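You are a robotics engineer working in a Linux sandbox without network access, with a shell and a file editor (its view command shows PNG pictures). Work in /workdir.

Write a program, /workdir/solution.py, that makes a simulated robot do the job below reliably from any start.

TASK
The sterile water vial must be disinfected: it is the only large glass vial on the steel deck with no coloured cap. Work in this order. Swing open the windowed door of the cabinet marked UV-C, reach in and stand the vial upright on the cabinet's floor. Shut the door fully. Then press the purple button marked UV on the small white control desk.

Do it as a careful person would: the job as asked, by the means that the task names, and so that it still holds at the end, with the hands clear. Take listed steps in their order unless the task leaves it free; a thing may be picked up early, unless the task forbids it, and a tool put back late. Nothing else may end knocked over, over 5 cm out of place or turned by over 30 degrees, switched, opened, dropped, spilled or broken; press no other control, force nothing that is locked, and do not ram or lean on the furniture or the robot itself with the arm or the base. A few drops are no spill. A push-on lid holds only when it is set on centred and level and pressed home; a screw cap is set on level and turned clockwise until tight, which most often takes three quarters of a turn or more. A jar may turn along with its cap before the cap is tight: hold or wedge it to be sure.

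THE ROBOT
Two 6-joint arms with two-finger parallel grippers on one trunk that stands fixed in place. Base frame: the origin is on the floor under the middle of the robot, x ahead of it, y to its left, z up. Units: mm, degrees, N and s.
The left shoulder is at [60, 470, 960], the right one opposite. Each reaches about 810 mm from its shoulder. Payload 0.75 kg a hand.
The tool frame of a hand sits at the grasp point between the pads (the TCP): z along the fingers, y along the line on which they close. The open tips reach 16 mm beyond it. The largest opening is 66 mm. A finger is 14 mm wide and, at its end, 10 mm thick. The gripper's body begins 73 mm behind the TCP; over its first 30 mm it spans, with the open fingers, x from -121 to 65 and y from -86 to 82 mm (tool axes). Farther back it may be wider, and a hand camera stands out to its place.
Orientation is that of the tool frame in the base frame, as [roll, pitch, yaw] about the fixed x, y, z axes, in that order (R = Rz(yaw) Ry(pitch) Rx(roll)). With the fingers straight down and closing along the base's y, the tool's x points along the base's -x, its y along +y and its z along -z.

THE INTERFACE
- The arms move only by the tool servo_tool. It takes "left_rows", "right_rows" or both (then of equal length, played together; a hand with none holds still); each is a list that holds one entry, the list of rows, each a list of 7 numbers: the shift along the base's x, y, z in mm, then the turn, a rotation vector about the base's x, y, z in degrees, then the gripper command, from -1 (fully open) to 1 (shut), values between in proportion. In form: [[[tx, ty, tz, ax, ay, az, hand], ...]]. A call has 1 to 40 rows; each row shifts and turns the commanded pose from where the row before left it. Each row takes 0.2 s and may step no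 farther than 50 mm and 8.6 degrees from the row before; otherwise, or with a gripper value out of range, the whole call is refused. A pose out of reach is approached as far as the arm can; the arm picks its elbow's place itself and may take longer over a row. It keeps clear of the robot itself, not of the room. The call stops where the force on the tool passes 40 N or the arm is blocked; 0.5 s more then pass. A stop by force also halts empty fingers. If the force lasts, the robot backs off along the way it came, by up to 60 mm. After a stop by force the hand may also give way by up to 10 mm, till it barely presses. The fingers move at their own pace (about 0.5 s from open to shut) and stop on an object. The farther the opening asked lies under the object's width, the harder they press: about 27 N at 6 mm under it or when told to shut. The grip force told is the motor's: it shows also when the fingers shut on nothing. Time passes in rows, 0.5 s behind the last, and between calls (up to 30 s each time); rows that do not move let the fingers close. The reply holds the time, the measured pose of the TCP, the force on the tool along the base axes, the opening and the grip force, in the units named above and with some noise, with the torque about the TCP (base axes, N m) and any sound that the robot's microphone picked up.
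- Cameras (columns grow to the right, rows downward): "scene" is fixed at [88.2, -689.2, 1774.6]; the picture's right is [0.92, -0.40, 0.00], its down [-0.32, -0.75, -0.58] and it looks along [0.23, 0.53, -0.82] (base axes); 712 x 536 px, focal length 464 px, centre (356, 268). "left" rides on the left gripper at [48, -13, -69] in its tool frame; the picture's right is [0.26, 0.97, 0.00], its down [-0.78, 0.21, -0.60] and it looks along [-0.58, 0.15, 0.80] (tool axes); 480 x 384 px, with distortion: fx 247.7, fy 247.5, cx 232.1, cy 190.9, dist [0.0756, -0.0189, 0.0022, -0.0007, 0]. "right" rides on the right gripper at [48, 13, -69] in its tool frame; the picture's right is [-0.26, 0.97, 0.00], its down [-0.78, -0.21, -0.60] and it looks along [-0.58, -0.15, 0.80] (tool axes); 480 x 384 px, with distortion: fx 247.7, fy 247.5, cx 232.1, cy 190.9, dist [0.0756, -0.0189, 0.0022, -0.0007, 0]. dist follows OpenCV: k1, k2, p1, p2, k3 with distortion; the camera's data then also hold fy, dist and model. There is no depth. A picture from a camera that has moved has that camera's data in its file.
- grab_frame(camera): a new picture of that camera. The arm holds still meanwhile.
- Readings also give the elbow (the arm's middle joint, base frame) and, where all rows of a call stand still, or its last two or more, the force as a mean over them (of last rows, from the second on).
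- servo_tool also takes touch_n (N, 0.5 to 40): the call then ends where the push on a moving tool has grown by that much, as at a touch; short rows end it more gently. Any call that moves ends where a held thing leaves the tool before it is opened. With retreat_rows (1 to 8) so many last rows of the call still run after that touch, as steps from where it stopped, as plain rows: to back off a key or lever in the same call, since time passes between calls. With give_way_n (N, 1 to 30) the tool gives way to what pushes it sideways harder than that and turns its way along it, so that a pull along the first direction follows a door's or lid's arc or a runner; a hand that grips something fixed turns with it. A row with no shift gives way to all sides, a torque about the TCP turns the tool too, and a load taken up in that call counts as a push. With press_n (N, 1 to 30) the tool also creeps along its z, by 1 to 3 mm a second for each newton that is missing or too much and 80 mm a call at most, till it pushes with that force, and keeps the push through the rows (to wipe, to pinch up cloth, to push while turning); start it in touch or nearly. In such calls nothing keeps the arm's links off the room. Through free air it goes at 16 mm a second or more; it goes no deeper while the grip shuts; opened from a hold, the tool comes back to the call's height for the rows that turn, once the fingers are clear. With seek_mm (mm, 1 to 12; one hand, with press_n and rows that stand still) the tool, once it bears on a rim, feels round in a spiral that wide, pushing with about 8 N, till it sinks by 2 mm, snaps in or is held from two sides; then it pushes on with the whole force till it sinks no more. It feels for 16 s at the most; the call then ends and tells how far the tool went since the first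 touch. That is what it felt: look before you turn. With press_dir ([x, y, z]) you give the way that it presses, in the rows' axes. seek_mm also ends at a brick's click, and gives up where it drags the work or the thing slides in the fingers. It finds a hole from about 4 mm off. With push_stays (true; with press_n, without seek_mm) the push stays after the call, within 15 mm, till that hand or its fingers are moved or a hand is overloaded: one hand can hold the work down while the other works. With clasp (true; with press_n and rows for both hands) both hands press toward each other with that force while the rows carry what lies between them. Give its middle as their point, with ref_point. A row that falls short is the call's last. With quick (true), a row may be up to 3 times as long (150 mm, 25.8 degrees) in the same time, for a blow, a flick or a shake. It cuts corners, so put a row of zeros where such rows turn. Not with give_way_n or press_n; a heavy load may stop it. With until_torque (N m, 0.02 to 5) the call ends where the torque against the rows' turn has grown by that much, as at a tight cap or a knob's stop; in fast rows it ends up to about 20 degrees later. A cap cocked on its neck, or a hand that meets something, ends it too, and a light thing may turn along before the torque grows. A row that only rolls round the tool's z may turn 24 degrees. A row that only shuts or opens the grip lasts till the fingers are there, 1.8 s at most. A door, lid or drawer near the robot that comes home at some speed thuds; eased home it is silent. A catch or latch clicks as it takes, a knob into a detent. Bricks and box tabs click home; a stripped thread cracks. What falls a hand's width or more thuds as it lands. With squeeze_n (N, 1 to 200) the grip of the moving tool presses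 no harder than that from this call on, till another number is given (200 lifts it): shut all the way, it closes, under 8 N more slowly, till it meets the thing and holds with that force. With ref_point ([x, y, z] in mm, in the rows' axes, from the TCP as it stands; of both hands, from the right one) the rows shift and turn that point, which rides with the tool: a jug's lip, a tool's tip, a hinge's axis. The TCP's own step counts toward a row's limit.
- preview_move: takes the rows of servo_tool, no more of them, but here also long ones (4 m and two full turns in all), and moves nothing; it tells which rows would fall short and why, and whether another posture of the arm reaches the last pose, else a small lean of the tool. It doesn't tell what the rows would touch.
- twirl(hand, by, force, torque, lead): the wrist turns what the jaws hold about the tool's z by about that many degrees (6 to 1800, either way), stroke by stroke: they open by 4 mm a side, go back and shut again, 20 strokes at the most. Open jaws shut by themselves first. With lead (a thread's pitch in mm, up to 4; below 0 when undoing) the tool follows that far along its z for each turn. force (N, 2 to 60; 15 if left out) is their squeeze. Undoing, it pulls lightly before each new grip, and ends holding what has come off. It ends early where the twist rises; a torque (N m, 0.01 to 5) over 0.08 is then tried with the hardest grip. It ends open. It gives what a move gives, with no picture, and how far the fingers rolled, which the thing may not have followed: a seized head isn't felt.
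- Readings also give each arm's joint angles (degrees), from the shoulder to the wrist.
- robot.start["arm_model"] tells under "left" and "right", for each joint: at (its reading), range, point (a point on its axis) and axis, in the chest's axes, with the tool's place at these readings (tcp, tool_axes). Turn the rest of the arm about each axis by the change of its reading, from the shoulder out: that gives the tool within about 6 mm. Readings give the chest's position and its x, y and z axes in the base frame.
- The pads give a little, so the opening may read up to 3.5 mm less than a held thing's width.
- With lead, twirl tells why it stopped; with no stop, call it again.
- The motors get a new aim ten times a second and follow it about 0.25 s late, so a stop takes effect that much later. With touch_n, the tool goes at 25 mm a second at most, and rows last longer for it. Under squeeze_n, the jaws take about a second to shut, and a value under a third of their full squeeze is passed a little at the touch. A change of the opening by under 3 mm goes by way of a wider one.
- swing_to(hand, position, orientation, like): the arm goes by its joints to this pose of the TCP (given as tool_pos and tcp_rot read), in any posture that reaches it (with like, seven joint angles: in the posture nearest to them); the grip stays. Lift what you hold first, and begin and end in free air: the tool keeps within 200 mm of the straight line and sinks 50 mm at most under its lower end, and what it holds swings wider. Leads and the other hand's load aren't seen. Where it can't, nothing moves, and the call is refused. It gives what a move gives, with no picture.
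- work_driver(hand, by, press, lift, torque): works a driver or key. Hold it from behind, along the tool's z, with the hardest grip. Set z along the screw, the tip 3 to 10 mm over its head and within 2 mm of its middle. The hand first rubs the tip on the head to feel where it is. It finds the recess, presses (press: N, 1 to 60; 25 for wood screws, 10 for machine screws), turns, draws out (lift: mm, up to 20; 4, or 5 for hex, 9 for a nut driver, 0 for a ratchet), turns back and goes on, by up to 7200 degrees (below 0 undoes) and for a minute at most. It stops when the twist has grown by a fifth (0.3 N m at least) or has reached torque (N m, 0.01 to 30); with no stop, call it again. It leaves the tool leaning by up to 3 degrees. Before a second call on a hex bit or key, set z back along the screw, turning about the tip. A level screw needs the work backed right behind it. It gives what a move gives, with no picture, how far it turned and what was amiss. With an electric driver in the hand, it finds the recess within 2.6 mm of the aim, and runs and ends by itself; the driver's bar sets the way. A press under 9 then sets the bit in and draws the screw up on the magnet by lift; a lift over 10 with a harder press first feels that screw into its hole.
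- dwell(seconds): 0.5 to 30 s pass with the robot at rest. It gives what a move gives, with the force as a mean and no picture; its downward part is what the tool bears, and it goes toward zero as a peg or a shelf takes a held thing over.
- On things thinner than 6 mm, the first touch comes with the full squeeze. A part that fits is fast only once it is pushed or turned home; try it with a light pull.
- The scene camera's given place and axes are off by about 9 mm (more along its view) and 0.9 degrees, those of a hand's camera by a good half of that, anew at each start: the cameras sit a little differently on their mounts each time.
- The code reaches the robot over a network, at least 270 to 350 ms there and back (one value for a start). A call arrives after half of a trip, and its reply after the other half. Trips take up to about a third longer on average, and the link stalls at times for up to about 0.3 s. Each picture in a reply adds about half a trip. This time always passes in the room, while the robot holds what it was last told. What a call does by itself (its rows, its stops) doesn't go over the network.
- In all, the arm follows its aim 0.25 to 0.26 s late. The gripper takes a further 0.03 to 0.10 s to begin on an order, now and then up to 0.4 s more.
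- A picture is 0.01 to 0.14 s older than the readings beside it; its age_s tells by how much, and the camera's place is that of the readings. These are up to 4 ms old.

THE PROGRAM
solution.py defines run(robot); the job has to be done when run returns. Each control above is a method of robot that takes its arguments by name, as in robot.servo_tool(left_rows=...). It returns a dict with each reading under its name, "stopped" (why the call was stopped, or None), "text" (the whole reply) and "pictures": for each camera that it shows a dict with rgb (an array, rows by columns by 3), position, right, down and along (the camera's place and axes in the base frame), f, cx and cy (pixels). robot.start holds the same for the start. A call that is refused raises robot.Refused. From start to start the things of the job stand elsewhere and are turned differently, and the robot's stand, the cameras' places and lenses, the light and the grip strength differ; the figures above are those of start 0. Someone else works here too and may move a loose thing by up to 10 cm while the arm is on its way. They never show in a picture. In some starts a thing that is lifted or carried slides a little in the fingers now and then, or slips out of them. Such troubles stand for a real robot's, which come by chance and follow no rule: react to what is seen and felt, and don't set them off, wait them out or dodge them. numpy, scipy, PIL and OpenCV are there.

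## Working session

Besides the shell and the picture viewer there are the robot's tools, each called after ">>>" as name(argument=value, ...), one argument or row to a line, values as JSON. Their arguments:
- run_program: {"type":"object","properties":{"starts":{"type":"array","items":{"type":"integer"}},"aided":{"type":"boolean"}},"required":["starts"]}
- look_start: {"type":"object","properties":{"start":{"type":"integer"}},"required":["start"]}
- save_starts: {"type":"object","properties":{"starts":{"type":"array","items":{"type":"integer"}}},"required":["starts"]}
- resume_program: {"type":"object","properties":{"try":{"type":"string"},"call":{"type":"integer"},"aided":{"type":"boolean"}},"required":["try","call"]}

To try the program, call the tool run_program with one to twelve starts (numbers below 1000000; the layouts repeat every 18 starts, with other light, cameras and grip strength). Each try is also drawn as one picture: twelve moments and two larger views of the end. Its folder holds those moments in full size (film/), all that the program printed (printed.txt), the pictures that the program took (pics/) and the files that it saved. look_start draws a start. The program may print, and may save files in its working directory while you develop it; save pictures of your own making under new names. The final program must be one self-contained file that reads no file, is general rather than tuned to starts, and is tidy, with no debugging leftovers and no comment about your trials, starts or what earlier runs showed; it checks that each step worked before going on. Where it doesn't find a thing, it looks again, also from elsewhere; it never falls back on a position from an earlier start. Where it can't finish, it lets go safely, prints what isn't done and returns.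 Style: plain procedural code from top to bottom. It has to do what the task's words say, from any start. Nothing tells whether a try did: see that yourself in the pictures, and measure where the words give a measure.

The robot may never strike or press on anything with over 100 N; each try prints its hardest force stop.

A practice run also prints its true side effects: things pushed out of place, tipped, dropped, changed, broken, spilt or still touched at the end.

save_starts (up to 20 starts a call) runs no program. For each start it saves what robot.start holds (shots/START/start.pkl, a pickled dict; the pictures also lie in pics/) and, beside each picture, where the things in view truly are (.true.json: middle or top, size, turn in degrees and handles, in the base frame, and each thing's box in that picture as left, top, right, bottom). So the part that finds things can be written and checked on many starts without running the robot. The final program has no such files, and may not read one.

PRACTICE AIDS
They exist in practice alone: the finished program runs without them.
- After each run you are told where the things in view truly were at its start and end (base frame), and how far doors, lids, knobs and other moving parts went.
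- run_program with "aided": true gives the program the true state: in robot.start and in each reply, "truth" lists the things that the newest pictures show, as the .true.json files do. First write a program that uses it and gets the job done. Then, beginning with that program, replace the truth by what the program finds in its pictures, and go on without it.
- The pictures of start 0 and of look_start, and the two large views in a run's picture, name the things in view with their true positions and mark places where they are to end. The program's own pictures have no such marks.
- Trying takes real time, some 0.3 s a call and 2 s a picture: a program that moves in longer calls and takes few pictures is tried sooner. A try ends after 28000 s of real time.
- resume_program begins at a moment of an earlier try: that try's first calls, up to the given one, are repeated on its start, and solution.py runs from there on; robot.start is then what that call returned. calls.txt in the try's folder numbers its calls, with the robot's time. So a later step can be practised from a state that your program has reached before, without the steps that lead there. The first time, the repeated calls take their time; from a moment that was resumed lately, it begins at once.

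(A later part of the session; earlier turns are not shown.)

>>> run_program(
  starts=[130014,130015,130016,130017,130018,130019,130020,130021,130022,130023,130025,130027],
  aided=true,
)

```text
start 130014: the program ran to its end; ended at 426 s after 197 calls; force stops 0; side effects: none; picture: runs/024_start130014/film.png
truly, at the start (base frame, mm): ultraviolet cabinet door middle [500.0, -35.0, 930.0], turned to 0.0 degrees (shut 0.0, open 120.0); sterile water vial middle [446.0, 392.0, 833.0], turned -94.0 degrees; ultraviolet start button middle [511.0, 236.0, 822.0], slid to -0.0 (shut 0.0, open 4.0); label print button middle [511.0, 196.0, 822.0], slid to -0.0 (shut 0.0, open 4.0); carousel index button middle [511.0, 277.0, 822.0], slid to -0.0 (shut 0.0, open 4.0); right mixer button middle [511.0, 318.0, 822.0], slid to -0.0 (shut 0.0, open 4.0); left mixer button middle [511.0, 359.0, 822.0], slid to -0.0 (shut 0.0, open 4.0); mix time dial middle [573.0, 260.0, 828.0], turned to -60.0 degrees (shut -60.0, open 60.0); cell power switch middle [583.0, 350.0, 838.0], turned to 22.0 degrees (shut -22.0, open 22.0); spray bottle trigger middle [695.0, 260.0, 960.0], turned to -0.0 degrees (shut 0.0, open 20.0)
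truly, at the end (base frame, mm): ultraviolet cabinet door middle [500.0, -35.0, 930.0], turned to -0.0 degrees (shut 0.0, open 120.0); ultraviolet start button middle [511.0, 236.0, 822.0], slid to -0.0 (shut 0.0, open 4.0); carousel index button middle [511.0, 277.0, 822.0], slid to -0.0 (shut 0.0, open 4.0); label print button middle [511.0, 196.0, 822.0], slid to -0.0 (shut 0.0, open 4.0); right mixer button middle [511.0, 318.0, 822.0], slid to -0.0 (shut 0.0, open 4.0); left mixer button middle [511.0, 359.0, 822.0], slid to -0.0 (shut 0.0, open 4.0); mix time dial middle [573.0, 260.0, 828.0], turned to -60.0 degrees (shut -60.0, open 60.0); cell power switch middle [583.0, 350.0, 838.0], turned to 22.0 degrees (shut -22.0, open 22.0); flip cap middle [553.0, 482.0, 893.0], turned -96.0 degrees; spray bottle trigger middle [695.0, 260.0, 960.0], turned to -0.0 degrees (shut 0.0, open 20.0); large meropenem vial middle [553.0, 482.0, 837.0], turned -96.0 degrees; flip cap middle [564.0, 550.0, 893.0], turned -111.0 degrees
truly, parts that move: ultraviolet cabinet door turns from 0 (shut) to 120 (open) degrees: 0 at the start, 0 to 79.9 on the way, -0 at the end; ultraviolet start button slides from 0 (shut) to 4 (open) mm: -0 at the start, -0 to 4 on the way, -0 at the end; label print button slides from 0 (shut) to 4 (open) mm: -0 at the start, -0 to -0 on the way, -0 at the end; carousel index button slides from 0 (shut) to 4 (open) mm: -0 at the start, -0 to -0 on the way, -0 at the end; right mixer button slides from 0 (shut) to 4 (open) mm: -0 at the start, -0 to -0 on the way, -0 at the end; left mixer button slides from 0 (shut) to 4 (open) mm: -0 at the start, -0 to -0 on the way, -0 at the end; mix time dial turns from -60 (shut) to 60 (open) degrees: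 -60 at the start, -60 to -60 on the way, -60 at the end; cell power switch turns from -22 (shut) to 22 (open) degrees: 22 at the start, 22 to 22 on the way, 22 at the end
The vial stands in the cabinet, the door is shut and the UV lamps are on.

start 130015: the program ran to its end; ended at 420 s after 181 calls; force stops 1, the hardest at 40 N; side effects: none; picture: runs/024_start130015/film.png
truly, at the start (base frame, mm): ultraviolet cabinet door middle [500.0, 15.0, 930.0], turned to 0.0 degrees (shut 0.0, open 120.0); sterile water vial middle [277.0, 303.0, 833.0], turned 104.0 degrees; ultraviolet start button middle [511.0, 287.0, 822.0], slid to -0.0 (shut 0.0, open 4.0); label print button middle [511.0, 246.0, 822.0], slid to -0.0 (shut 0.0, open 4.0); carousel index button middle [511.0, 327.0, 822.0], slid to -0.0 (shut 0.0, open 4.0); right mixer button middle [511.0, 368.0, 822.0], slid to -0.0 (shut 0.0, open 4.0); mix time dial middle [573.0, 310.0, 828.0], turned to -60.0 degrees (shut -60.0, open 60.0); left mixer button middle [511.0, 409.0, 822.0], slid to -0.0 (shut 0.0, open 4.0); spray bottle trigger middle [695.0, 310.0, 960.0], turned to -0.0 degrees (shut 0.0, open 20.0); cell power switch middle [583.0, 400.0, 838.0], turned to 22.0 degrees (shut -22.0, open 22.0)
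truly, at the end (base frame, mm): ultraviolet cabinet door middle [500.0, 15.0, 930.0], turned to -0.0 degrees (shut 0.0, open 120.0); ultraviolet start button middle [511.0, 287.0, 822.0], slid to -0.0 (shut 0.0, open 4.0); carousel index button middle [511.0, 327.0, 822.0], slid to -0.0 (shut 0.0, open 4.0); right mixer button middle [511.0, 368.0, 822.0], slid to -0.0 (shut 0.0, open 4.0); label print button middle [511.0, 246.0, 822.0], slid to -0.0 (shut 0.0, open 4.0); left mixer button middle [511.0, 409.0, 822.0], slid to -0.0 (shut 0.0, open 4.0); mix time dial middle [573.0, 310.0, 828.0], turned to -60.0 degrees (shut -60.0, open 60.0); cell power switch middle [583.0, 400.0, 838.0], turned to 22.0 degrees (shut -22.0, open 22.0); flip cap middle [553.0, 532.0, 893.0], turned -96.0 degrees; spray bottle trigger middle [695.0, 310.0, 960.0], turned to -0.0 degrees (shut 0.0, open 20.0); large meropenem vial middle [553.0, 532.0, 837.0], turned -96.0 degrees; flip cap middle [564.0, 600.0, 893.0], turned -111.0 degrees
truly, parts that move: ultraviolet cabinet door turns from 0 (shut) to 120 (open) degrees: 0 at the start, 0 to 80.6 on the way, -0 at the end; ultraviolet start button slides from 0 (shut) to 4 (open) mm: -0 at the start, -0 to 4 on the way, -0 at the end; label print button slides from 0 (shut) to 4 (open) mm: -0 at the start, -0 to -0 on the way, -0 at the end; carousel index button slides from 0 (shut) to 4 (open) mm: -0 at the start, -0 to -0 on the way, -0 at the end; right mixer button slides from 0 (shut) to 4 (open) mm: -0 at the start, -0 to -0 on the way, -0 at the end; mix time dial turns from -60 (shut) to 60 (open) degrees: -60 at the start, -60 to -60 on the way, -60 at the end; left mixer button slides from 0 (shut) to 4 (open)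 mm: -0 at the start, -0 to -0 on the way, -0 at the end; spray bottle trigger turns from 0 (shut) to 20 (open) degrees: -0 at the start, -0 to -0 on the way, -0 at the end
The vial stands in the cabinet, the door is shut and the UV lamps are on.

start 130016: the program ran to its end; ended at 399 s after 186 calls; force stops 0; side effects: none; picture: runs/024_start130016/film.png
truly, at the start (base frame, mm): ultraviolet cabinet door middle [550.0, -85.0, 930.0], turned to 0.0 degrees (shut 0.0, open 120.0); sterile water vial middle [439.0, 251.0, 833.0], turned 93.0 degrees; ultraviolet start button middle [561.0, 186.0, 822.0], slid to -0.0 (shut 0.0, open 4.0); carousel index button middle [561.0, 227.0, 822.0], slid to -0.0 (shut 0.0, open 4.0); right mixer button middle [561.0, 268.0, 822.0], slid to -0.0 (shut 0.0, open 4.0); label print button middle [561.0, 146.0, 822.0], slid to -0.0 (shut 0.0, open 4.0); left mixer button middle [561.0, 309.0, 822.0], slid to -0.0 (shut 0.0, open 4.0); mix time dial middle [623.0, 210.0, 828.0], turned to -60.0 degrees (shut -60.0, open 60.0); cell power switch middle [633.0, 300.0, 838.0], turned to 22.0 degrees (shut -22.0, open 22.0); flip cap middle [603.0, 432.0, 893.0], turned -96.0 degrees; spray bottle trigger middle [745.0, 210.0, 960.0], turned to -0.0 degrees (shut 0.0, open 20.0); large meropenem vial middle [603.0, 432.0, 837.0], turned -96.0 degrees; flip cap middle [614.0, 500.0, 893.0], turned -111.0 degrees; spray bottle middle [750.0, 180.0, 892.0], turned -80.0 degrees; right cell drawer middle [391.0, 80.0, 635.0], slid to 0.0 (shut 0.0, open 360.0); large ampicillin vial middle [614.0, 500.0, 837.0], turned -111.0 degrees
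truly, at the end (base frame, mm): ultraviolet cabinet door middle [550.0, -85.0, 930.0], turned to -0.0 degrees (shut 0.0, open 120.0); ultraviolet start button middle [561.0, 186.0, 822.0], slid to -0.0 (shut 0.0, open 4.0); carousel index button middle [561.0, 227.0, 822.0], slid to -0.0 (shut 0.0, open 4.0); label print button middle [561.0, 146.0, 822.0], slid to -0.0 (shut 0.0, open 4.0); right mixer button middle [561.0, 268.0, 822.0], slid to -0.0 (shut 0.0, open 4.0); left mixer button middle [561.0, 309.0, 822.0], slid to -0.0 (shut 0.0, open 4.0); mix time dial middle [623.0, 210.0, 828.0], turned to -60.0 degrees (shut -60.0, open 60.0); cell power switch middle [633.0, 300.0, 838.0], turned to 22.0 degrees (shut -22.0, open 22.0); flip cap middle [603.0, 432.0, 893.0], turned -96.0 degrees; spray bottle trigger middle [745.0, 210.0, 960.0], turned to -0.0 degrees (shut 0.0, open 20.0); large meropenem vial middle [603.0, 432.0, 837.0], turned -96.0 degrees; flip cap middle [614.0, 500.0, 893.0], turned -111.0 degrees
truly, parts that move: ultraviolet cabinet door turns from 0 (shut) to 120 (open) degrees: 0 at the start, 0 to 79.1 on the way, -0 at the end; ultraviolet start button slides from 0 (shut) to 4 (open) mm: -0 at the start, -0 to 4 on the way, -0 at the end; carousel index button slides from 0 (shut) to 4 (open) mm: -0 at the start, -0 to -0 on the way, -0 at the end; right mixer button slides from 0 (shut) to 4 (open) mm: -0 at the start, -0 to -0 on the way, -0 at the end; label print button slides from 0 (shut) to 4 (open) mm: -0 at the start, -0 to -0 on the way, -0 at the end; left mixer button slides from 0 (shut) to 4 (open) mm: -0 at the start, -0 to -0 on the way, -0 at the end; mix time dial turns from -60 (shut) to 60 (open) degrees: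 -60 at the start, -60 to -60 on the way, -60 at the end; cell power switch turns from -22 (shut) to 22 (open) degrees: 22 at the start, 22 to 22 on the way, 22 at the end
The vial stands in the cabinet, the door is shut and the UV lamps are on.

start 130017: the program ran to its end; ended at 329 s after 142 calls; force stops 0; side effects: none; picture: runs/024_start130017/film.png
truly, at the start (base frame, mm): ultraviolet cabinet door middle [500.0, 15.0, 930.0], turned to 0.0 degrees (shut 0.0, open 120.0); sterile water vial middle [376.0, 460.0, 833.0], turned 132.0 degrees; ultraviolet start button middle [511.0, 287.0, 822.0], slid to -0.0 (shut 0.0, open 4.0); label print button middle [511.0, 246.0, 822.0], slid to -0.0 (shut 0.0, open 4.0); carousel index button middle [511.0, 327.0, 822.0], slid to -0.0 (shut 0.0, open 4.0); right mixer button middle [511.0, 368.0, 822.0], slid to -0.0 (shut 0.0, open 4.0); left mixer button middle [511.0, 409.0, 822.0], slid to -0.0 (shut 0.0, open 4.0); mix time dial middle [573.0, 310.0, 828.0], turned to -60.0 degrees (shut -60.0, open 60.0)
truly, at the end (base frame, mm): ultraviolet cabinet door middle [500.0, 15.0, 930.0], turned to 0.0 degrees (shut 0.0, open 120.0); ultraviolet start button middle [511.0, 287.0, 822.0], slid to -0.0 (shut 0.0, open 4.0); carousel index button middle [511.0, 327.0, 822.0], slid to -0.0 (shut 0.0, open 4.0); label print button middle [511.0, 246.0, 822.0], slid to -0.0 (shut 0.0, open 4.0); right mixer button middle [511.0, 368.0, 822.0], slid to -0.0 (shut 0.0, open 4.0); left mixer button middle [511.0, 409.0, 822.0], slid to -0.0 (shut 0.0, open 4.0); mix time dial middle [573.0, 310.0, 828.0], turned to -60.0 degrees (shut -60.0, open 60.0); cell power switch middle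 [583.0, 400.0, 838.0], turned to 22.0 degrees (shut -22.0, open 22.0); flip cap middle [553.0, 532.0, 893.0], turned -96.0 degrees; spray bottle trigger middle [695.0, 310.0, 960.0], turned to -0.0 degrees (shut 0.0, open 20.0); large meropenem vial middle [553.0, 532.0, 837.0], turned -96.0 degrees; flip cap middle [564.0, 600.0, 893.0], turned -111.0 degrees
truly, parts that move: ultraviolet cabinet door turns from 0 (shut) to 120 (open) degrees: 0 at the start, 0 to 80.9 on the way, 0 at the end; ultraviolet start button slides from 0 (shut) to 4 (open) mm: -0 at the start, -0 to 4 on the way, -0 at the end; label print button slides from 0 (shut) to 4 (open) mm: -0 at the start, -0 to -0 on the way, -0 at the end; carousel index button slides from 0 (shut) to 4 (open) mm: -0 at the start, -0 to -0 on the way, -0 at the end; right mixer button slides from 0 (shut) to 4 (open) mm: -0 at the start, -0 to -0 on the way, -0 at the end; left mixer button slides from 0 (shut) to 4 (open) mm: -0 at the start, -0 to -0 on the way, -0 at the end; mix time dial turns from -60 (shut) to 60 (open) degrees: -60 at the start, -60 to -60 on the way, -60 at the end; cell power switch turns from -22 (shut) to 22 (open) degrees: 22 at the start, 22 to 22 on the way, 22 at the end
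The vial stands in the cabinet, the door is shut and the UV lamps are on.

start 130018: the program ran to its end; ended at 180 s after 88 calls; force stops 0; side effects: none; picture: runs/024_start130018/film.png
truly, at the start (base frame, mm): ultraviolet cabinet door middle [500.0, -135.0, 930.0], turned to 0.0 degrees (shut 0.0, open 120.0); sterile water vial middle [446.0, 241.0, 833.0], turned 21.0 degrees; ultraviolet start button middle [511.0, 137.0, 822.0], slid to -0.0 (shut 0.0, open 4.0); label print button middle [511.0, 96.0, 822.0], slid to -0.0 (shut 0.0, open 4.0); carousel index button middle [511.0, 177.0, 822.0], slid to -0.0 (shut 0.0, open 4.0); right mixer button middle [511.0, 218.0, 822.0], slid to -0.0 (shut 0.0, open 4.0); left mixer button middle [511.0, 259.0, 822.0], slid to -0.0 (shut 0.0, open 4.0); mix time dial middle [573.0, 160.0, 828.0], turned to -60.0 degrees (shut -60.0, open 60.0); cell power switch middle [583.0, 250.0, 838.0], turned to 22.0 degrees (shut -22.0, open 22.0); spray bottle trigger middle [695.0, 160.0, 960.0], turned to -0.0 degrees (shut 0.0, open 20.0); flip cap middle [553.0, 382.0, 893.0], turned -96.0 degrees
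truly, at the end (base frame, mm): ultraviolet cabinet door middle [347.0, -253.0, 930.0], turned to 79.9 degrees (shut 0.0, open 120.0); sterile water vial middle [397.0, -32.0, 833.0], turned 8.0 degrees; UV cabinet floor top [615.0, -140.0, 810.0], turned -90.0 degrees; ultraviolet start button middle [511.0, 137.0, 822.0], slid to -0.0 (shut 0.0, open 4.0); label print button middle [511.0, 96.0, 822.0], slid to -0.0 (shut 0.0, open 4.0); carousel index button middle [511.0, 177.0, 822.0], slid to -0.0 (shut 0.0, open 4.0); right mixer button middle [511.0, 218.0, 822.0], slid to -0.0 (shut 0.0, open 4.0); mix time dial middle [573.0, 160.0, 828.0], turned to -60.0 degrees (shut -60.0, open 60.0); left mixer button middle [511.0, 259.0, 822.0], slid to -0.0 (shut 0.0, open 4.0)
truly, parts that move: ultraviolet cabinet door turns from 0 (shut) to 120 (open) degrees: 0 at the start, 0 to 79.9 on the way, 79.9 at the end; ultraviolet start button slides from 0 (shut) to 4 (open) mm: -0 at the start, -0 to -0 on the way, -0 at the end; label print button slides from 0 (shut) to 4 (open) mm: -0 at the start, -0 to -0 on the way, -0 at the end; carousel index button slides from 0 (shut) to 4 (open) mm: -0 at the start, -0 to -0 on the way, -0 at the end; right mixer button slides from 0 (shut) to 4 (open) mm: -0 at the start, -0 to -0 on the way, -0 at the end; left mixer button slides from 0 (shut) to 4 (open) mm: -0 at the start, -0 to -0 on the way, -0 at the end; mix time dial turns from -60 (shut) to 60 (open) degrees: -60 at the start, -60 to -60 on the way, -60 at the end; cell power switch turns from -22 (shut) to 22 (open) degrees: 22 at the start, 22 to 22 on the way, 22 at the end
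Stopped: the left arm cannot reach where it has to go. Not done: stand the vial inside, shut the door, press the UV button.

start 130019: the program ran to its end; ended at 277 s after 132 calls; force stops 0; side effects: none; picture: runs/024_start130019/film.png
truly, at the start (base frame, mm): ultraviolet cabinet door middle [500.0, -35.0, 930.0], turned to 0.0 degrees (shut 0.0, open 120.0); sterile water vial middle [337.0, 431.0, 833.0], turned -79.0 degrees; ultraviolet start button middle [511.0, 237.0, 822.0], slid to -0.0 (shut 0.0, open 4.0); carousel index button middle [511.0, 277.0, 822.0], slid to -0.0 (shut 0.0, open 4.0); label print button middle [511.0, 196.0, 822.0], slid to -0.0 (shut 0.0, open 4.0); right mixer button middle [511.0, 318.0, 822.0], slid to -0.0 (shut 0.0, open 4.0); left mixer button middle [511.0, 359.0, 822.0], slid to -0.0 (shut 0.0, open 4.0); mix time dial middle [573.0, 260.0, 828.0], turned to -60.0 degrees (shut -60.0, open 60.0); cell power switch middle [583.0, 350.0, 838.0], turned to 22.0 degrees (shut -22.0, open 22.0); flip cap middle [553.0, 482.0, 893.0], turned -96.0 degrees; spray bottle trigger middle [695.0, 260.0, 960.0], turned to -0.0 degrees (shut 0.0, open 20.0); large meropenem vial middle [553.0, 482.0, 837.0], turned -96.0 degrees; spray bottle middle [700.0, 230.0, 892.0], turned -80.0 degrees; flip cap middle [564.0, 550.0, 893.0], turned -111.0 degrees; right cell drawer middle [340.0, 130.0, 635.0], slid to 0.0 (shut 0.0, open 360.0); large ampicillin vial middle [564.0, 550.0, 837.0], turned -111.0 degrees
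truly, at the end (base frame, mm): ultraviolet cabinet door middle [500.0, -35.0, 930.0], turned to -0.0 degrees (shut 0.0, open 120.0); ultraviolet start button middle [511.0, 237.0, 822.0], slid to -0.0 (shut 0.0, open 4.0); carousel index button middle [511.0, 277.0, 822.0], slid to -0.0 (shut 0.0, open 4.0); label print button middle [511.0, 196.0, 822.0], slid to -0.0 (shut 0.0, open 4.0); right mixer button middle [511.0, 318.0, 822.0], slid to -0.0 (shut 0.0, open 4.0); left mixer button middle [511.0, 359.0, 822.0], slid to -0.0 (shut 0.0, open 4.0); mix time dial middle [573.0, 260.0, 828.0], turned to -60.0 degrees (shut -60.0, open 60.0); cell power switch middle [583.0, 350.0, 838.0], turned to 22.0 degrees (shut -22.0, open 22.0); flip cap middle [553.0, 482.0, 893.0], turned -96.0 degrees; spray bottle trigger middle [695.0, 260.0, 960.0], turned to -0.0 degrees (shut 0.0, open 20.0); large meropenem vial middle [553.0, 482.0, 837.0], turned -96.0 degrees; flip cap middle [564.0, 550.0, 893.0], turned -111.0 degrees
truly, parts that move: ultraviolet cabinet door turns from 0 (shut) to 120 (open) degrees: 0 at the start, 0 to 80.5 on the way, -0 at the end; ultraviolet start button slides from 0 (shut) to 4 (open) mm: -0 at the start, -0 to 4 on the way, -0 at the end; carousel index button slides from 0 (shut) to 4 (open) mm: -0 at the start, -0 to -0 on the way, -0 at the end; label print button slides from 0 (shut) to 4 (open) mm: -0 at the start, -0 to -0 on the way, -0 at the end; right mixer button slides from 0 (shut) to 4 (open) mm: -0 at the start, -0 to -0 on the way, -0 at the end; left mixer button slides from 0 (shut) to 4 (open) mm: -0 at the start, -0 to -0 on the way, -0 at the end; mix time dial turns from -60 (shut) to 60 (open) degrees: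 -60 at the start, -60 to -60 on the way, -60 at the end; cell power switch turns from -22 (shut) to 22 (open) degrees: 22 at the start, 22 to 22 on the way, 22 at the end
The vial stands in the cabinet, the door is shut and the UV lamps are on.

start 130020: the program ran to its end; ended at 199 s after 99 calls; force stops 0; side effects: vial shelf tipped; picture: runs/024_start130020/film.png
truly, at the start (base frame, mm): ultraviolet cabinet door middle [500.0, 15.0, 930.0], turned to 0.0 degrees (shut 0.0, open 120.0); sterile water vial middle [407.0, 402.0, 833.0], turned 118.0 degrees; ultraviolet start button middle [511.0, 286.0, 822.0], slid to -0.0 (shut 0.0, open 4.0); label print button middle [511.0, 246.0, 822.0], slid to -0.0 (shut 0.0, open 4.0); carousel index button middle [511.0, 327.0, 822.0], slid to -0.0 (shut 0.0, open 4.0); right mixer button middle [511.0, 368.0, 822.0], slid to -0.0 (shut 0.0, open 4.0); left mixer button middle [511.0, 409.0, 822.0], slid to -0.0 (shut 0.0, open 4.0); mix time dial middle [573.0, 310.0, 828.0], turned to -60.0 degrees (shut -60.0, open 60.0); spray bottle trigger middle [695.0, 310.0, 960.0], turned to -0.0 degrees (shut 0.0, open 20.0); cell power switch middle [583.0, 400.0, 838.0], turned to 22.0 degrees (shut -22.0, open 22.0); flip cap middle [553.0, 532.0, 893.0], turned -96.0 degrees
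truly, at the end (base frame, mm): ultraviolet cabinet door middle [346.0, -106.0, 930.0], turned to 81.4 degrees (shut 0.0, open 120.0); sterile water vial middle [465.0, 40.0, 812.0], turned 92.0 degrees; UV cabinet floor top [615.0, 10.0, 810.0], turned -90.0 degrees; ultraviolet start button middle [511.0, 286.0, 822.0], slid to -0.0 (shut 0.0, open 4.0); label print button middle [511.0, 246.0, 822.0], slid to -0.0 (shut 0.0, open 4.0); carousel index button middle [511.0, 327.0, 822.0], slid to -0.0 (shut 0.0, open 4.0); right mixer button middle [511.0, 368.0, 822.0], slid to -0.0 (shut 0.0, open 4.0); left mixer button middle [511.0, 409.0, 822.0], slid to -0.0 (shut 0.0, open 4.0); mix time dial middle [573.0, 310.0, 828.0], turned to -60.0 degrees (shut -60.0, open 60.0); cell power switch middle [583.0, 400.0, 838.0], turned to 22.0 degrees (shut -22.0, open 22.0); spray bottle trigger middle [695.0, 310.0, 960.0], turned to -0.0 degrees (shut 0.0, open 20.0); flip cap middle [553.0, 532.0, 893.0], turned -96.0 degrees
truly, parts that move: ultraviolet cabinet door turns from 0 (shut) to 120 (open) degrees: 0 at the start, 0 to 81.4 on the way, 81.4 at the end; ultraviolet start button slides from 0 (shut) to 4 (open) mm: -0 at the start, -0 to -0 on the way, -0 at the end; label print button slides from 0 (shut) to 4 (open) mm: -0 at the start, -0 to -0 on the way, -0 at the end; carousel index button slides from 0 (shut) to 4 (open) mm: -0 at the start, -0 to -0 on the way, -0 at the end; right mixer button slides from 0 (shut) to 4 (open) mm: -0 at the start, -0 to -0 on the way, -0 at the end; left mixer button slides from 0 (shut) to 4 (open) mm: -0 at the start, -0 to -0 on the way, -0 at the end; mix time dial turns from -60 (shut) to 60 (open) degrees: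 -60 at the start, -60 to -60 on the way, -60 at the end; spray bottle trigger turns from 0 (shut) to 20 (open) degrees: -0 at the start, -0 to -0 on the way, -0 at the end
Stopped: no vial without a coloured cap was seen standing on the deck. Not done: stand the vial inside, shut the door, press the UV button.

start 130021: the program ran to its end; ended at 196 s after 99 calls; force stops 0; side effects: vial shelf tipped; picture: runs/024_start130021/film.png
truly, at the start (base frame, mm): ultraviolet cabinet door middle [500.0, -35.0, 930.0], turned to 0.0 degrees (shut 0.0, open 120.0); sterile water vial middle [418.0, 237.0, 833.0], turned 99.0 degrees; ultraviolet start button middle [511.0, 236.0, 822.0], slid to -0.0 (shut 0.0, open 4.0); carousel index button middle [511.0, 277.0, 822.0], slid to -0.0 (shut 0.0, open 4.0); label print button middle [511.0, 196.0, 822.0], slid to -0.0 (shut 0.0, open 4.0); right mixer button middle [511.0, 318.0, 822.0], slid to -0.0 (shut 0.0, open 4.0); left mixer button middle [511.0, 359.0, 822.0], slid to -0.0 (shut 0.0, open 4.0); mix time dial middle [573.0, 260.0, 828.0], turned to -60.0 degrees (shut -60.0, open 60.0); cell power switch middle [583.0, 350.0, 838.0], turned to 22.0 degrees (shut -22.0, open 22.0); flip cap middle [553.0, 482.0, 893.0], turned -96.0 degrees; spray bottle trigger middle [695.0, 260.0, 960.0], turned to -0.0 degrees (shut 0.0, open 20.0); large meropenem vial middle [553.0, 482.0, 837.0], turned -96.0 degrees; spray bottle middle [700.0, 230.0, 892.0], turned -80.0 degrees; flip cap middle [564.0, 550.0, 893.0], turned -111.0 degrees
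truly, at the end (base frame, mm): ultraviolet cabinet door middle [347.0, -153.0, 930.0], turned to 79.9 degrees (shut 0.0, open 120.0); sterile water vial middle [447.0, -18.0, 804.0], turned 90.0 degrees; ultraviolet start button middle [511.0, 236.0, 822.0], slid to -0.0 (shut 0.0, open 4.0); label print button middle [511.0, 196.0, 822.0], slid to -0.0 (shut 0.0, open 4.0); carousel index button middle [511.0, 277.0, 822.0], slid to -0.0 (shut 0.0, open 4.0); right mixer button middle [511.0, 318.0, 822.0], slid to -0.0 (shut 0.0, open 4.0); left mixer button middle [511.0, 359.0, 822.0], slid to -0.0 (shut 0.0, open 4.0); mix time dial middle [573.0, 260.0, 828.0], turned to -60.0 degrees (shut -60.0, open 60.0); cell power switch middle [583.0, 350.0, 838.0], turned to 22.0 degrees (shut -22.0, open 22.0); spray bottle trigger middle [695.0, 260.0, 960.0], turned to -0.0 degrees (shut 0.0, open 20.0); flip cap middle [553.0, 482.0, 893.0], turned -96.0 degrees
truly, parts that move: ultraviolet cabinet door turns from 0 (shut) to 120 (open) degrees: 0 at the start, 0 to 80.1 on the way, 79.9 at the end; ultraviolet start button slides from 0 (shut) to 4 (open) mm: -0 at the start, -0 to -0 on the way, -0 at the end; carousel index button slides from 0 (shut) to 4 (open) mm: -0 at the start, -0 to -0 on the way, -0 at the end; label print button slides from 0 (shut) to 4 (open) mm: -0 at the start, -0 to -0 on the way, -0 at the end; right mixer button slides from 0 (shut) to 4 (open) mm: -0 at the start, -0 to -0 on the way, -0 at the end; left mixer button slides from 0 (shut) to 4 (open) mm: -0 at the start, -0 to -0 on the way, -0 at the end; mix time dial turns from -60 (shut) to 60 (open) degrees: -60 at the start, -60 to -60 on the way, -60 at the end; cell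 power switch turns from -22 (shut) to 22 (open) degrees: 22 at the start, 22 to 22 on the way, 22 at the end
Stopped: no vial without a coloured cap was seen standing on the deck. Not done: stand the vial inside, shut the door, press the UV button.

start 130022: the program ran to its end; ended at 220 s after 105 calls; force stops 0; side effects: none; picture: runs/024_start130022/film.png
truly, at the start (base frame, mm): ultraviolet cabinet door middle [500.0, -35.0, 930.0], turned to 0.0 degrees (shut 0.0, open 120.0); sterile water vial middle [297.0, 225.0, 833.0], turned 68.0 degrees; ultraviolet start button middle [511.0, 237.0, 822.0], slid to -0.0 (shut 0.0, open 4.0); label print button middle [511.0, 196.0, 822.0], slid to -0.0 (shut 0.0, open 4.0); carousel index button middle [511.0, 277.0, 822.0], slid to -0.0 (shut 0.0, open 4.0); right mixer button middle [511.0, 318.0, 822.0], slid to -0.0 (shut 0.0, open 4.0); left mixer button middle [511.0, 359.0, 822.0], slid to -0.0 (shut 0.0, open 4.0); mix time dial middle [573.0, 260.0, 828.0], turned to -60.0 degrees (shut -60.0, open 60.0); cell power switch middle [583.0, 350.0, 838.0], turned to 22.0 degrees (shut -22.0, open 22.0); spray bottle trigger middle [695.0, 260.0, 960.0], turned to -0.0 degrees (shut 0.0, open 20.0)
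truly, at the end (base frame, mm): ultraviolet cabinet door middle [500.0, -35.0, 930.0], turned to 0.0 degrees (shut 0.0, open 120.0); ultraviolet start button middle [511.0, 237.0, 822.0], slid to -0.0 (shut 0.0, open 4.0); carousel index button middle [511.0, 277.0, 822.0], slid to -0.0 (shut 0.0, open 4.0); label print button middle [511.0, 196.0, 822.0], slid to -0.0 (shut 0.0, open 4.0); right mixer button middle [511.0, 318.0, 822.0], slid to -0.0 (shut 0.0, open 4.0); left mixer button middle [511.0, 359.0, 822.0], slid to -0.0 (shut 0.0, open 4.0); mix time dial middle [573.0, 260.0, 828.0], turned to -60.0 degrees (shut -60.0, open 60.0); cell power switch middle [583.0, 350.0, 838.0], turned to 22.0 degrees (shut -22.0, open 22.0); flip cap middle [553.0, 482.0, 893.0], turned -96.0 degrees; spray bottle trigger middle [695.0, 260.0, 960.0], turned to -0.0 degrees (shut 0.0, open 20.0); large meropenem vial middle [553.0, 482.0, 837.0], turned -96.0 degrees; flip cap middle [564.0, 550.0, 893.0], turned -111.0 degrees
truly, parts that move: ultraviolet cabinet door turns from 0 (shut) to 120 (open) degrees: 0 at the start, 0 to 80.3 on the way, 0 at the end; ultraviolet start button slides from 0 (shut) to 4 (open) mm: -0 at the start, -0 to 4 on the way, -0 at the end; label print button slides from 0 (shut) to 4 (open) mm: -0 at the start, -0 to -0 on the way, -0 at the end; carousel index button slides from 0 (shut) to 4 (open) mm: -0 at the start, -0 to -0 on the way, -0 at the end; right mixer button slides from 0 (shut) to 4 (open) mm: -0 at the start, -0 to -0 on the way, -0 at the end; left mixer button slides from 0 (shut) to 4 (open) mm: -0 at the start, -0 to -0 on the way, -0 at the end; mix time dial turns from -60 (shut) to 60 (open) degrees: -60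 at the start, -60 to -60 on the way, -60 at the end; cell power switch turns from -22 (shut) to 22 (open) degrees: 22 at the start, 22 to 22 on the way, 22 at the end
The vial stands in the cabinet, the door is shut and the UV lamps are on.

start 130023: the program ran to its end; ended at 300 s after 142 calls; force stops 0; side effects: none; picture: runs/024_start130023/film.png
truly, at the start (base frame, mm): ultraviolet cabinet door middle [550.0, -85.0, 930.0], turned to 0.0 degrees (shut 0.0, open 120.0); sterile water vial middle [422.0, 336.0, 833.0], turned -135.0 degrees; ultraviolet start button middle [561.0, 187.0, 822.0], slid to -0.0 (shut 0.0, open 4.0); label print button middle [561.0, 146.0, 822.0], slid to -0.0 (shut 0.0, open 4.0); carousel index button middle [561.0, 227.0, 822.0], slid to -0.0 (shut 0.0, open 4.0); right mixer button middle [561.0, 268.0, 822.0], slid to -0.0 (shut 0.0, open 4.0); left mixer button middle [561.0, 309.0, 822.0], slid to -0.0 (shut 0.0, open 4.0); mix time dial middle [623.0, 210.0, 828.0], turned to -60.0 degrees (shut -60.0, open 60.0); cell power switch middle [633.0, 300.0, 838.0], turned to 22.0 degrees (shut -22.0, open 22.0); flip cap middle [603.0, 432.0, 893.0], turned -96.0 degrees
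truly, at the end (base frame, mm): ultraviolet cabinet door middle [550.0, -85.0, 930.0], turned to -0.0 degrees (shut 0.0, open 120.0); ultraviolet start button middle [561.0, 187.0, 822.0], slid to -0.0 (shut 0.0, open 4.0); carousel index button middle [561.0, 227.0, 822.0], slid to -0.0 (shut 0.0, open 4.0); right mixer button middle [561.0, 268.0, 822.0], slid to -0.0 (shut 0.0, open 4.0); label print button middle [561.0, 146.0, 822.0], slid to -0.0 (shut 0.0, open 4.0); left mixer button middle [561.0, 309.0, 822.0], slid to -0.0 (shut 0.0, open 4.0); mix time dial middle [623.0, 210.0, 828.0], turned to -60.0 degrees (shut -60.0, open 60.0); cell power switch middle [633.0, 300.0, 838.0], turned to 22.0 degrees (shut -22.0, open 22.0); flip cap middle [603.0, 432.0, 893.0], turned -96.0 degrees; spray bottle trigger middle [745.0, 210.0, 960.0], turned to -0.0 degrees (shut 0.0, open 20.0); large meropenem vial middle [603.0, 432.0, 837.0], turned -96.0 degrees; flip cap middle [614.0, 500.0, 893.0], turned -111.0 degrees
truly, parts that move: ultraviolet cabinet door turns from 0 (shut) to 120 (open) degrees: 0 at the start, 0 to 80.7 on the way, -0 at the end; ultraviolet start button slides from 0 (shut) to 4 (open) mm: -0 at the start, -0 to 4 on the way, -0 at the end; label print button slides from 0 (shut) to 4 (open) mm: -0 at the start, -0 to -0 on the way, -0 at the end; carousel index button slides from 0 (shut) to 4 (open) mm: -0 at the start, -0 to -0 on the way, -0 at the end; right mixer button slides from 0 (shut) to 4 (open) mm: -0 at the start, -0 to -0 on the way, -0 at the end; left mixer button slides from 0 (shut) to 4 (open) mm: -0 at the start, -0 to -0 on the way, -0 at the end; mix time dial turns from -60 (shut) to 60 (open) degrees: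 -60 at the start, -60 to -60 on the way, -60 at the end; cell power switch turns from -22 (shut) to 22 (open) degrees: 22 at the start, 22 to 22 on the way, 22 at the end
The vial stands in the cabinet, the door is shut and the UV lamps are on.

start 130025: the program ran to its end; ended at 105 s after 54 calls; force stops 0; side effects: none; picture: runs/024_start130025/film.png
truly, at the start (base frame, mm): ultraviolet cabinet door middle [550.0, -85.0, 930.0], turned to 0.0 degrees (shut 0.0, open 120.0); sterile water vial middle [347.0, 162.0, 833.0], turned -103.0 degrees; ultraviolet start button middle [561.0, 187.0, 822.0], slid to -0.0 (shut 0.0, open 4.0); label print button middle [561.0, 146.0, 822.0], slid to -0.0 (shut 0.0, open 4.0); carousel index button middle [561.0, 227.0, 822.0], slid to -0.0 (shut 0.0, open 4.0); right mixer button middle [561.0, 268.0, 822.0], slid to -0.0 (shut 0.0, open 4.0); left mixer button middle [561.0, 309.0, 822.0], slid to -0.0 (shut 0.0, open 4.0); mix time dial middle [623.0, 210.0, 828.0], turned to -60.0 degrees (shut -60.0, open 60.0)
truly, at the end (base frame, mm): ultraviolet cabinet door middle [481.0, -98.0, 930.0], turned to 27.0 degrees (shut 0.0, open 120.0); sterile water vial middle [347.0, 162.0, 833.0], turned -103.0 degrees; ultraviolet start button middle [561.0, 187.0, 822.0], slid to -0.0 (shut 0.0, open 4.0); carousel index button middle [561.0, 227.0, 822.0], slid to -0.0 (shut 0.0, open 4.0); label print button middle [561.0, 146.0, 822.0], slid to -0.0 (shut 0.0, open 4.0); right mixer button middle [561.0, 268.0, 822.0], slid to -0.0 (shut 0.0, open 4.0); left mixer button middle [561.0, 309.0, 822.0], slid to -0.0 (shut 0.0, open 4.0); mix time dial middle [623.0, 210.0, 828.0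], turned to -60.0 degrees (shut -60.0, open 60.0); cell power switch middle [633.0, 300.0, 838.0], turned to 22.0 degrees (shut -22.0, open 22.0); spray bottle trigger middle [745.0, 210.0, 960.0], turned to -0.0 degrees (shut 0.0, open 20.0); large meropenem vial middle [603.0, 432.0, 837.0], turned -96.0 degrees; right cell drawer middle [390.0, 80.0, 635.0], slid to 0.0 (shut 0.0, open 360.0)
truly, parts that move: ultraviolet cabinet door turns from 0 (shut) to 120 (open) degrees: 0 at the start, 0 to 27 on the way, 27 at the end; ultraviolet start button slides from 0 (shut) to 4 (open) mm: -0 at the start, -0 to -0 on the way, -0 at the end; label print button slides from 0 (shut) to 4 (open) mm: -0 at the start, -0 to -0 on the way, -0 at the end; carousel index button slides from 0 (shut) to 4 (open) mm: -0 at the start, -0 to -0 on the way, -0 at the end; right mixer button slides from 0 (shut) to 4 (open) mm: -0 at the start, -0 to -0 on the way, -0 at the end; left mixer button slides from 0 (shut) to 4 (open) mm: -0 at the start, -0 to -0 on the way, -0 at the end; mix time dial turns from -60 (shut) to 60 (open) degrees: -60 at the start, -60 to -60 on the way, -60 at the end; cell power switch turns from -22 (shut) to 22 (open) degrees: 22 at the start, 22 to 22 on the way, 22 at the end
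Stopped: the door's handle could not be gripped. Not done: open the door, stand the vial inside, shut the door, press the UV button.

start 130027: the program ran to its end; ended at 171 s after 81 calls; force stops 0; side effects: none; picture: runs/024_start130027/film.png
truly, at the start (base frame, mm): ultraviolet cabinet door middle [500.0, -135.0, 930.0], turned to 0.0 degrees (shut 0.0, open 120.0); sterile water vial middle [360.0, 124.0, 833.0], turned 31.0 degrees; ultraviolet start button middle [511.0, 137.0, 822.0], slid to -0.0 (shut 0.0, open 4.0); label print button middle [511.0, 96.0, 822.0], slid to -0.0 (shut 0.0, open 4.0); carousel index button middle [511.0, 177.0, 822.0], slid to -0.0 (shut 0.0, open 4.0); right mixer button middle [511.0, 218.0, 822.0], slid to -0.0 (shut 0.0, open 4.0); left mixer button middle [511.0, 259.0, 822.0], slid to -0.0 (shut 0.0, open 4.0); mix time dial middle [573.0, 160.0, 828.0], turned to -60.0 degrees (shut -60.0, open 60.0); cell power switch middle [583.0, 250.0, 838.0], turned to 22.0 degrees (shut -22.0, open 22.0); spray bottle trigger middle [695.0, 160.0, 960.0], turned to -0.0 degrees (shut 0.0, open 20.0); flip cap middle [553.0, 382.0, 893.0], turned -96.0 degrees
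truly, at the end (base frame, mm): ultraviolet cabinet door middle [347.0, -254.0, 930.0], turned to 80.7 degrees (shut 0.0, open 120.0); sterile water vial middle [375.0, -34.0, 833.0], turned 40.0 degrees; ultraviolet start button middle [511.0, 137.0, 822.0], slid to -0.0 (shut 0.0, open 4.0); carousel index button middle [511.0, 177.0, 822.0], slid to -0.0 (shut 0.0, open 4.0); label print button middle [511.0, 96.0, 822.0], slid to -0.0 (shut 0.0, open 4.0); right mixer button middle [511.0, 218.0, 822.0], slid to -0.0 (shut 0.0, open 4.0); left mixer button middle [511.0, 259.0, 822.0], slid to -0.0 (shut 0.0, open 4.0); mix time dial middle [573.0, 160.0, 828.0], turned to -60.0 degrees (shut -60.0, open 60.0); cell power switch middle [583.0, 250.0, 838.0], turned to 22.0 degrees (shut -22.0, open 22.0); flip cap middle [553.0, 382.0, 893.0], turned -96.0 degrees; spray bottle trigger middle [695.0, 160.0, 960.0], turned to -0.0 degrees (shut 0.0, open 20.0); large meropenem vial middle [553.0, 382.0, 837.0], turned -96.0 degrees; flip cap middle [564.0, 450.0, 893.0], turned -111.0 degrees
truly, parts that move: ultraviolet cabinet door turns from 0 (shut) to 120 (open) degrees: 0 at the start, 0 to 80.7 on the way, 80.7 at the end; ultraviolet start button slides from 0 (shut) to 4 (open) mm: -0 at the start, -0 to -0 on the way, -0 at the end; label print button slides from 0 (shut) to 4 (open) mm: -0 at the start, -0 to -0 on the way, -0 at the end; carousel index button slides from 0 (shut) to 4 (open) mm: -0 at the start, -0 to -0 on the way, -0 at the end; right mixer button slides from 0 (shut) to 4 (open) mm: -0 at the start, -0 to -0 on the way, -0 at the end; left mixer button slides from 0 (shut) to 4 (open) mm: -0 at the start, -0 to -0 on the way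, -0 at the end; mix time dial turns from -60 (shut) to 60 (open) degrees: -60 at the start, -60 to -60 on the way, -60 at the end; cell power switch turns from -22 (shut) to 22 (open) degrees: 22 at the start, 22 to 22 on the way, 22 at the end
Stopped: the left arm cannot reach where it has to go. Not done: stand the vial inside, shut the door, press the UV button.
```

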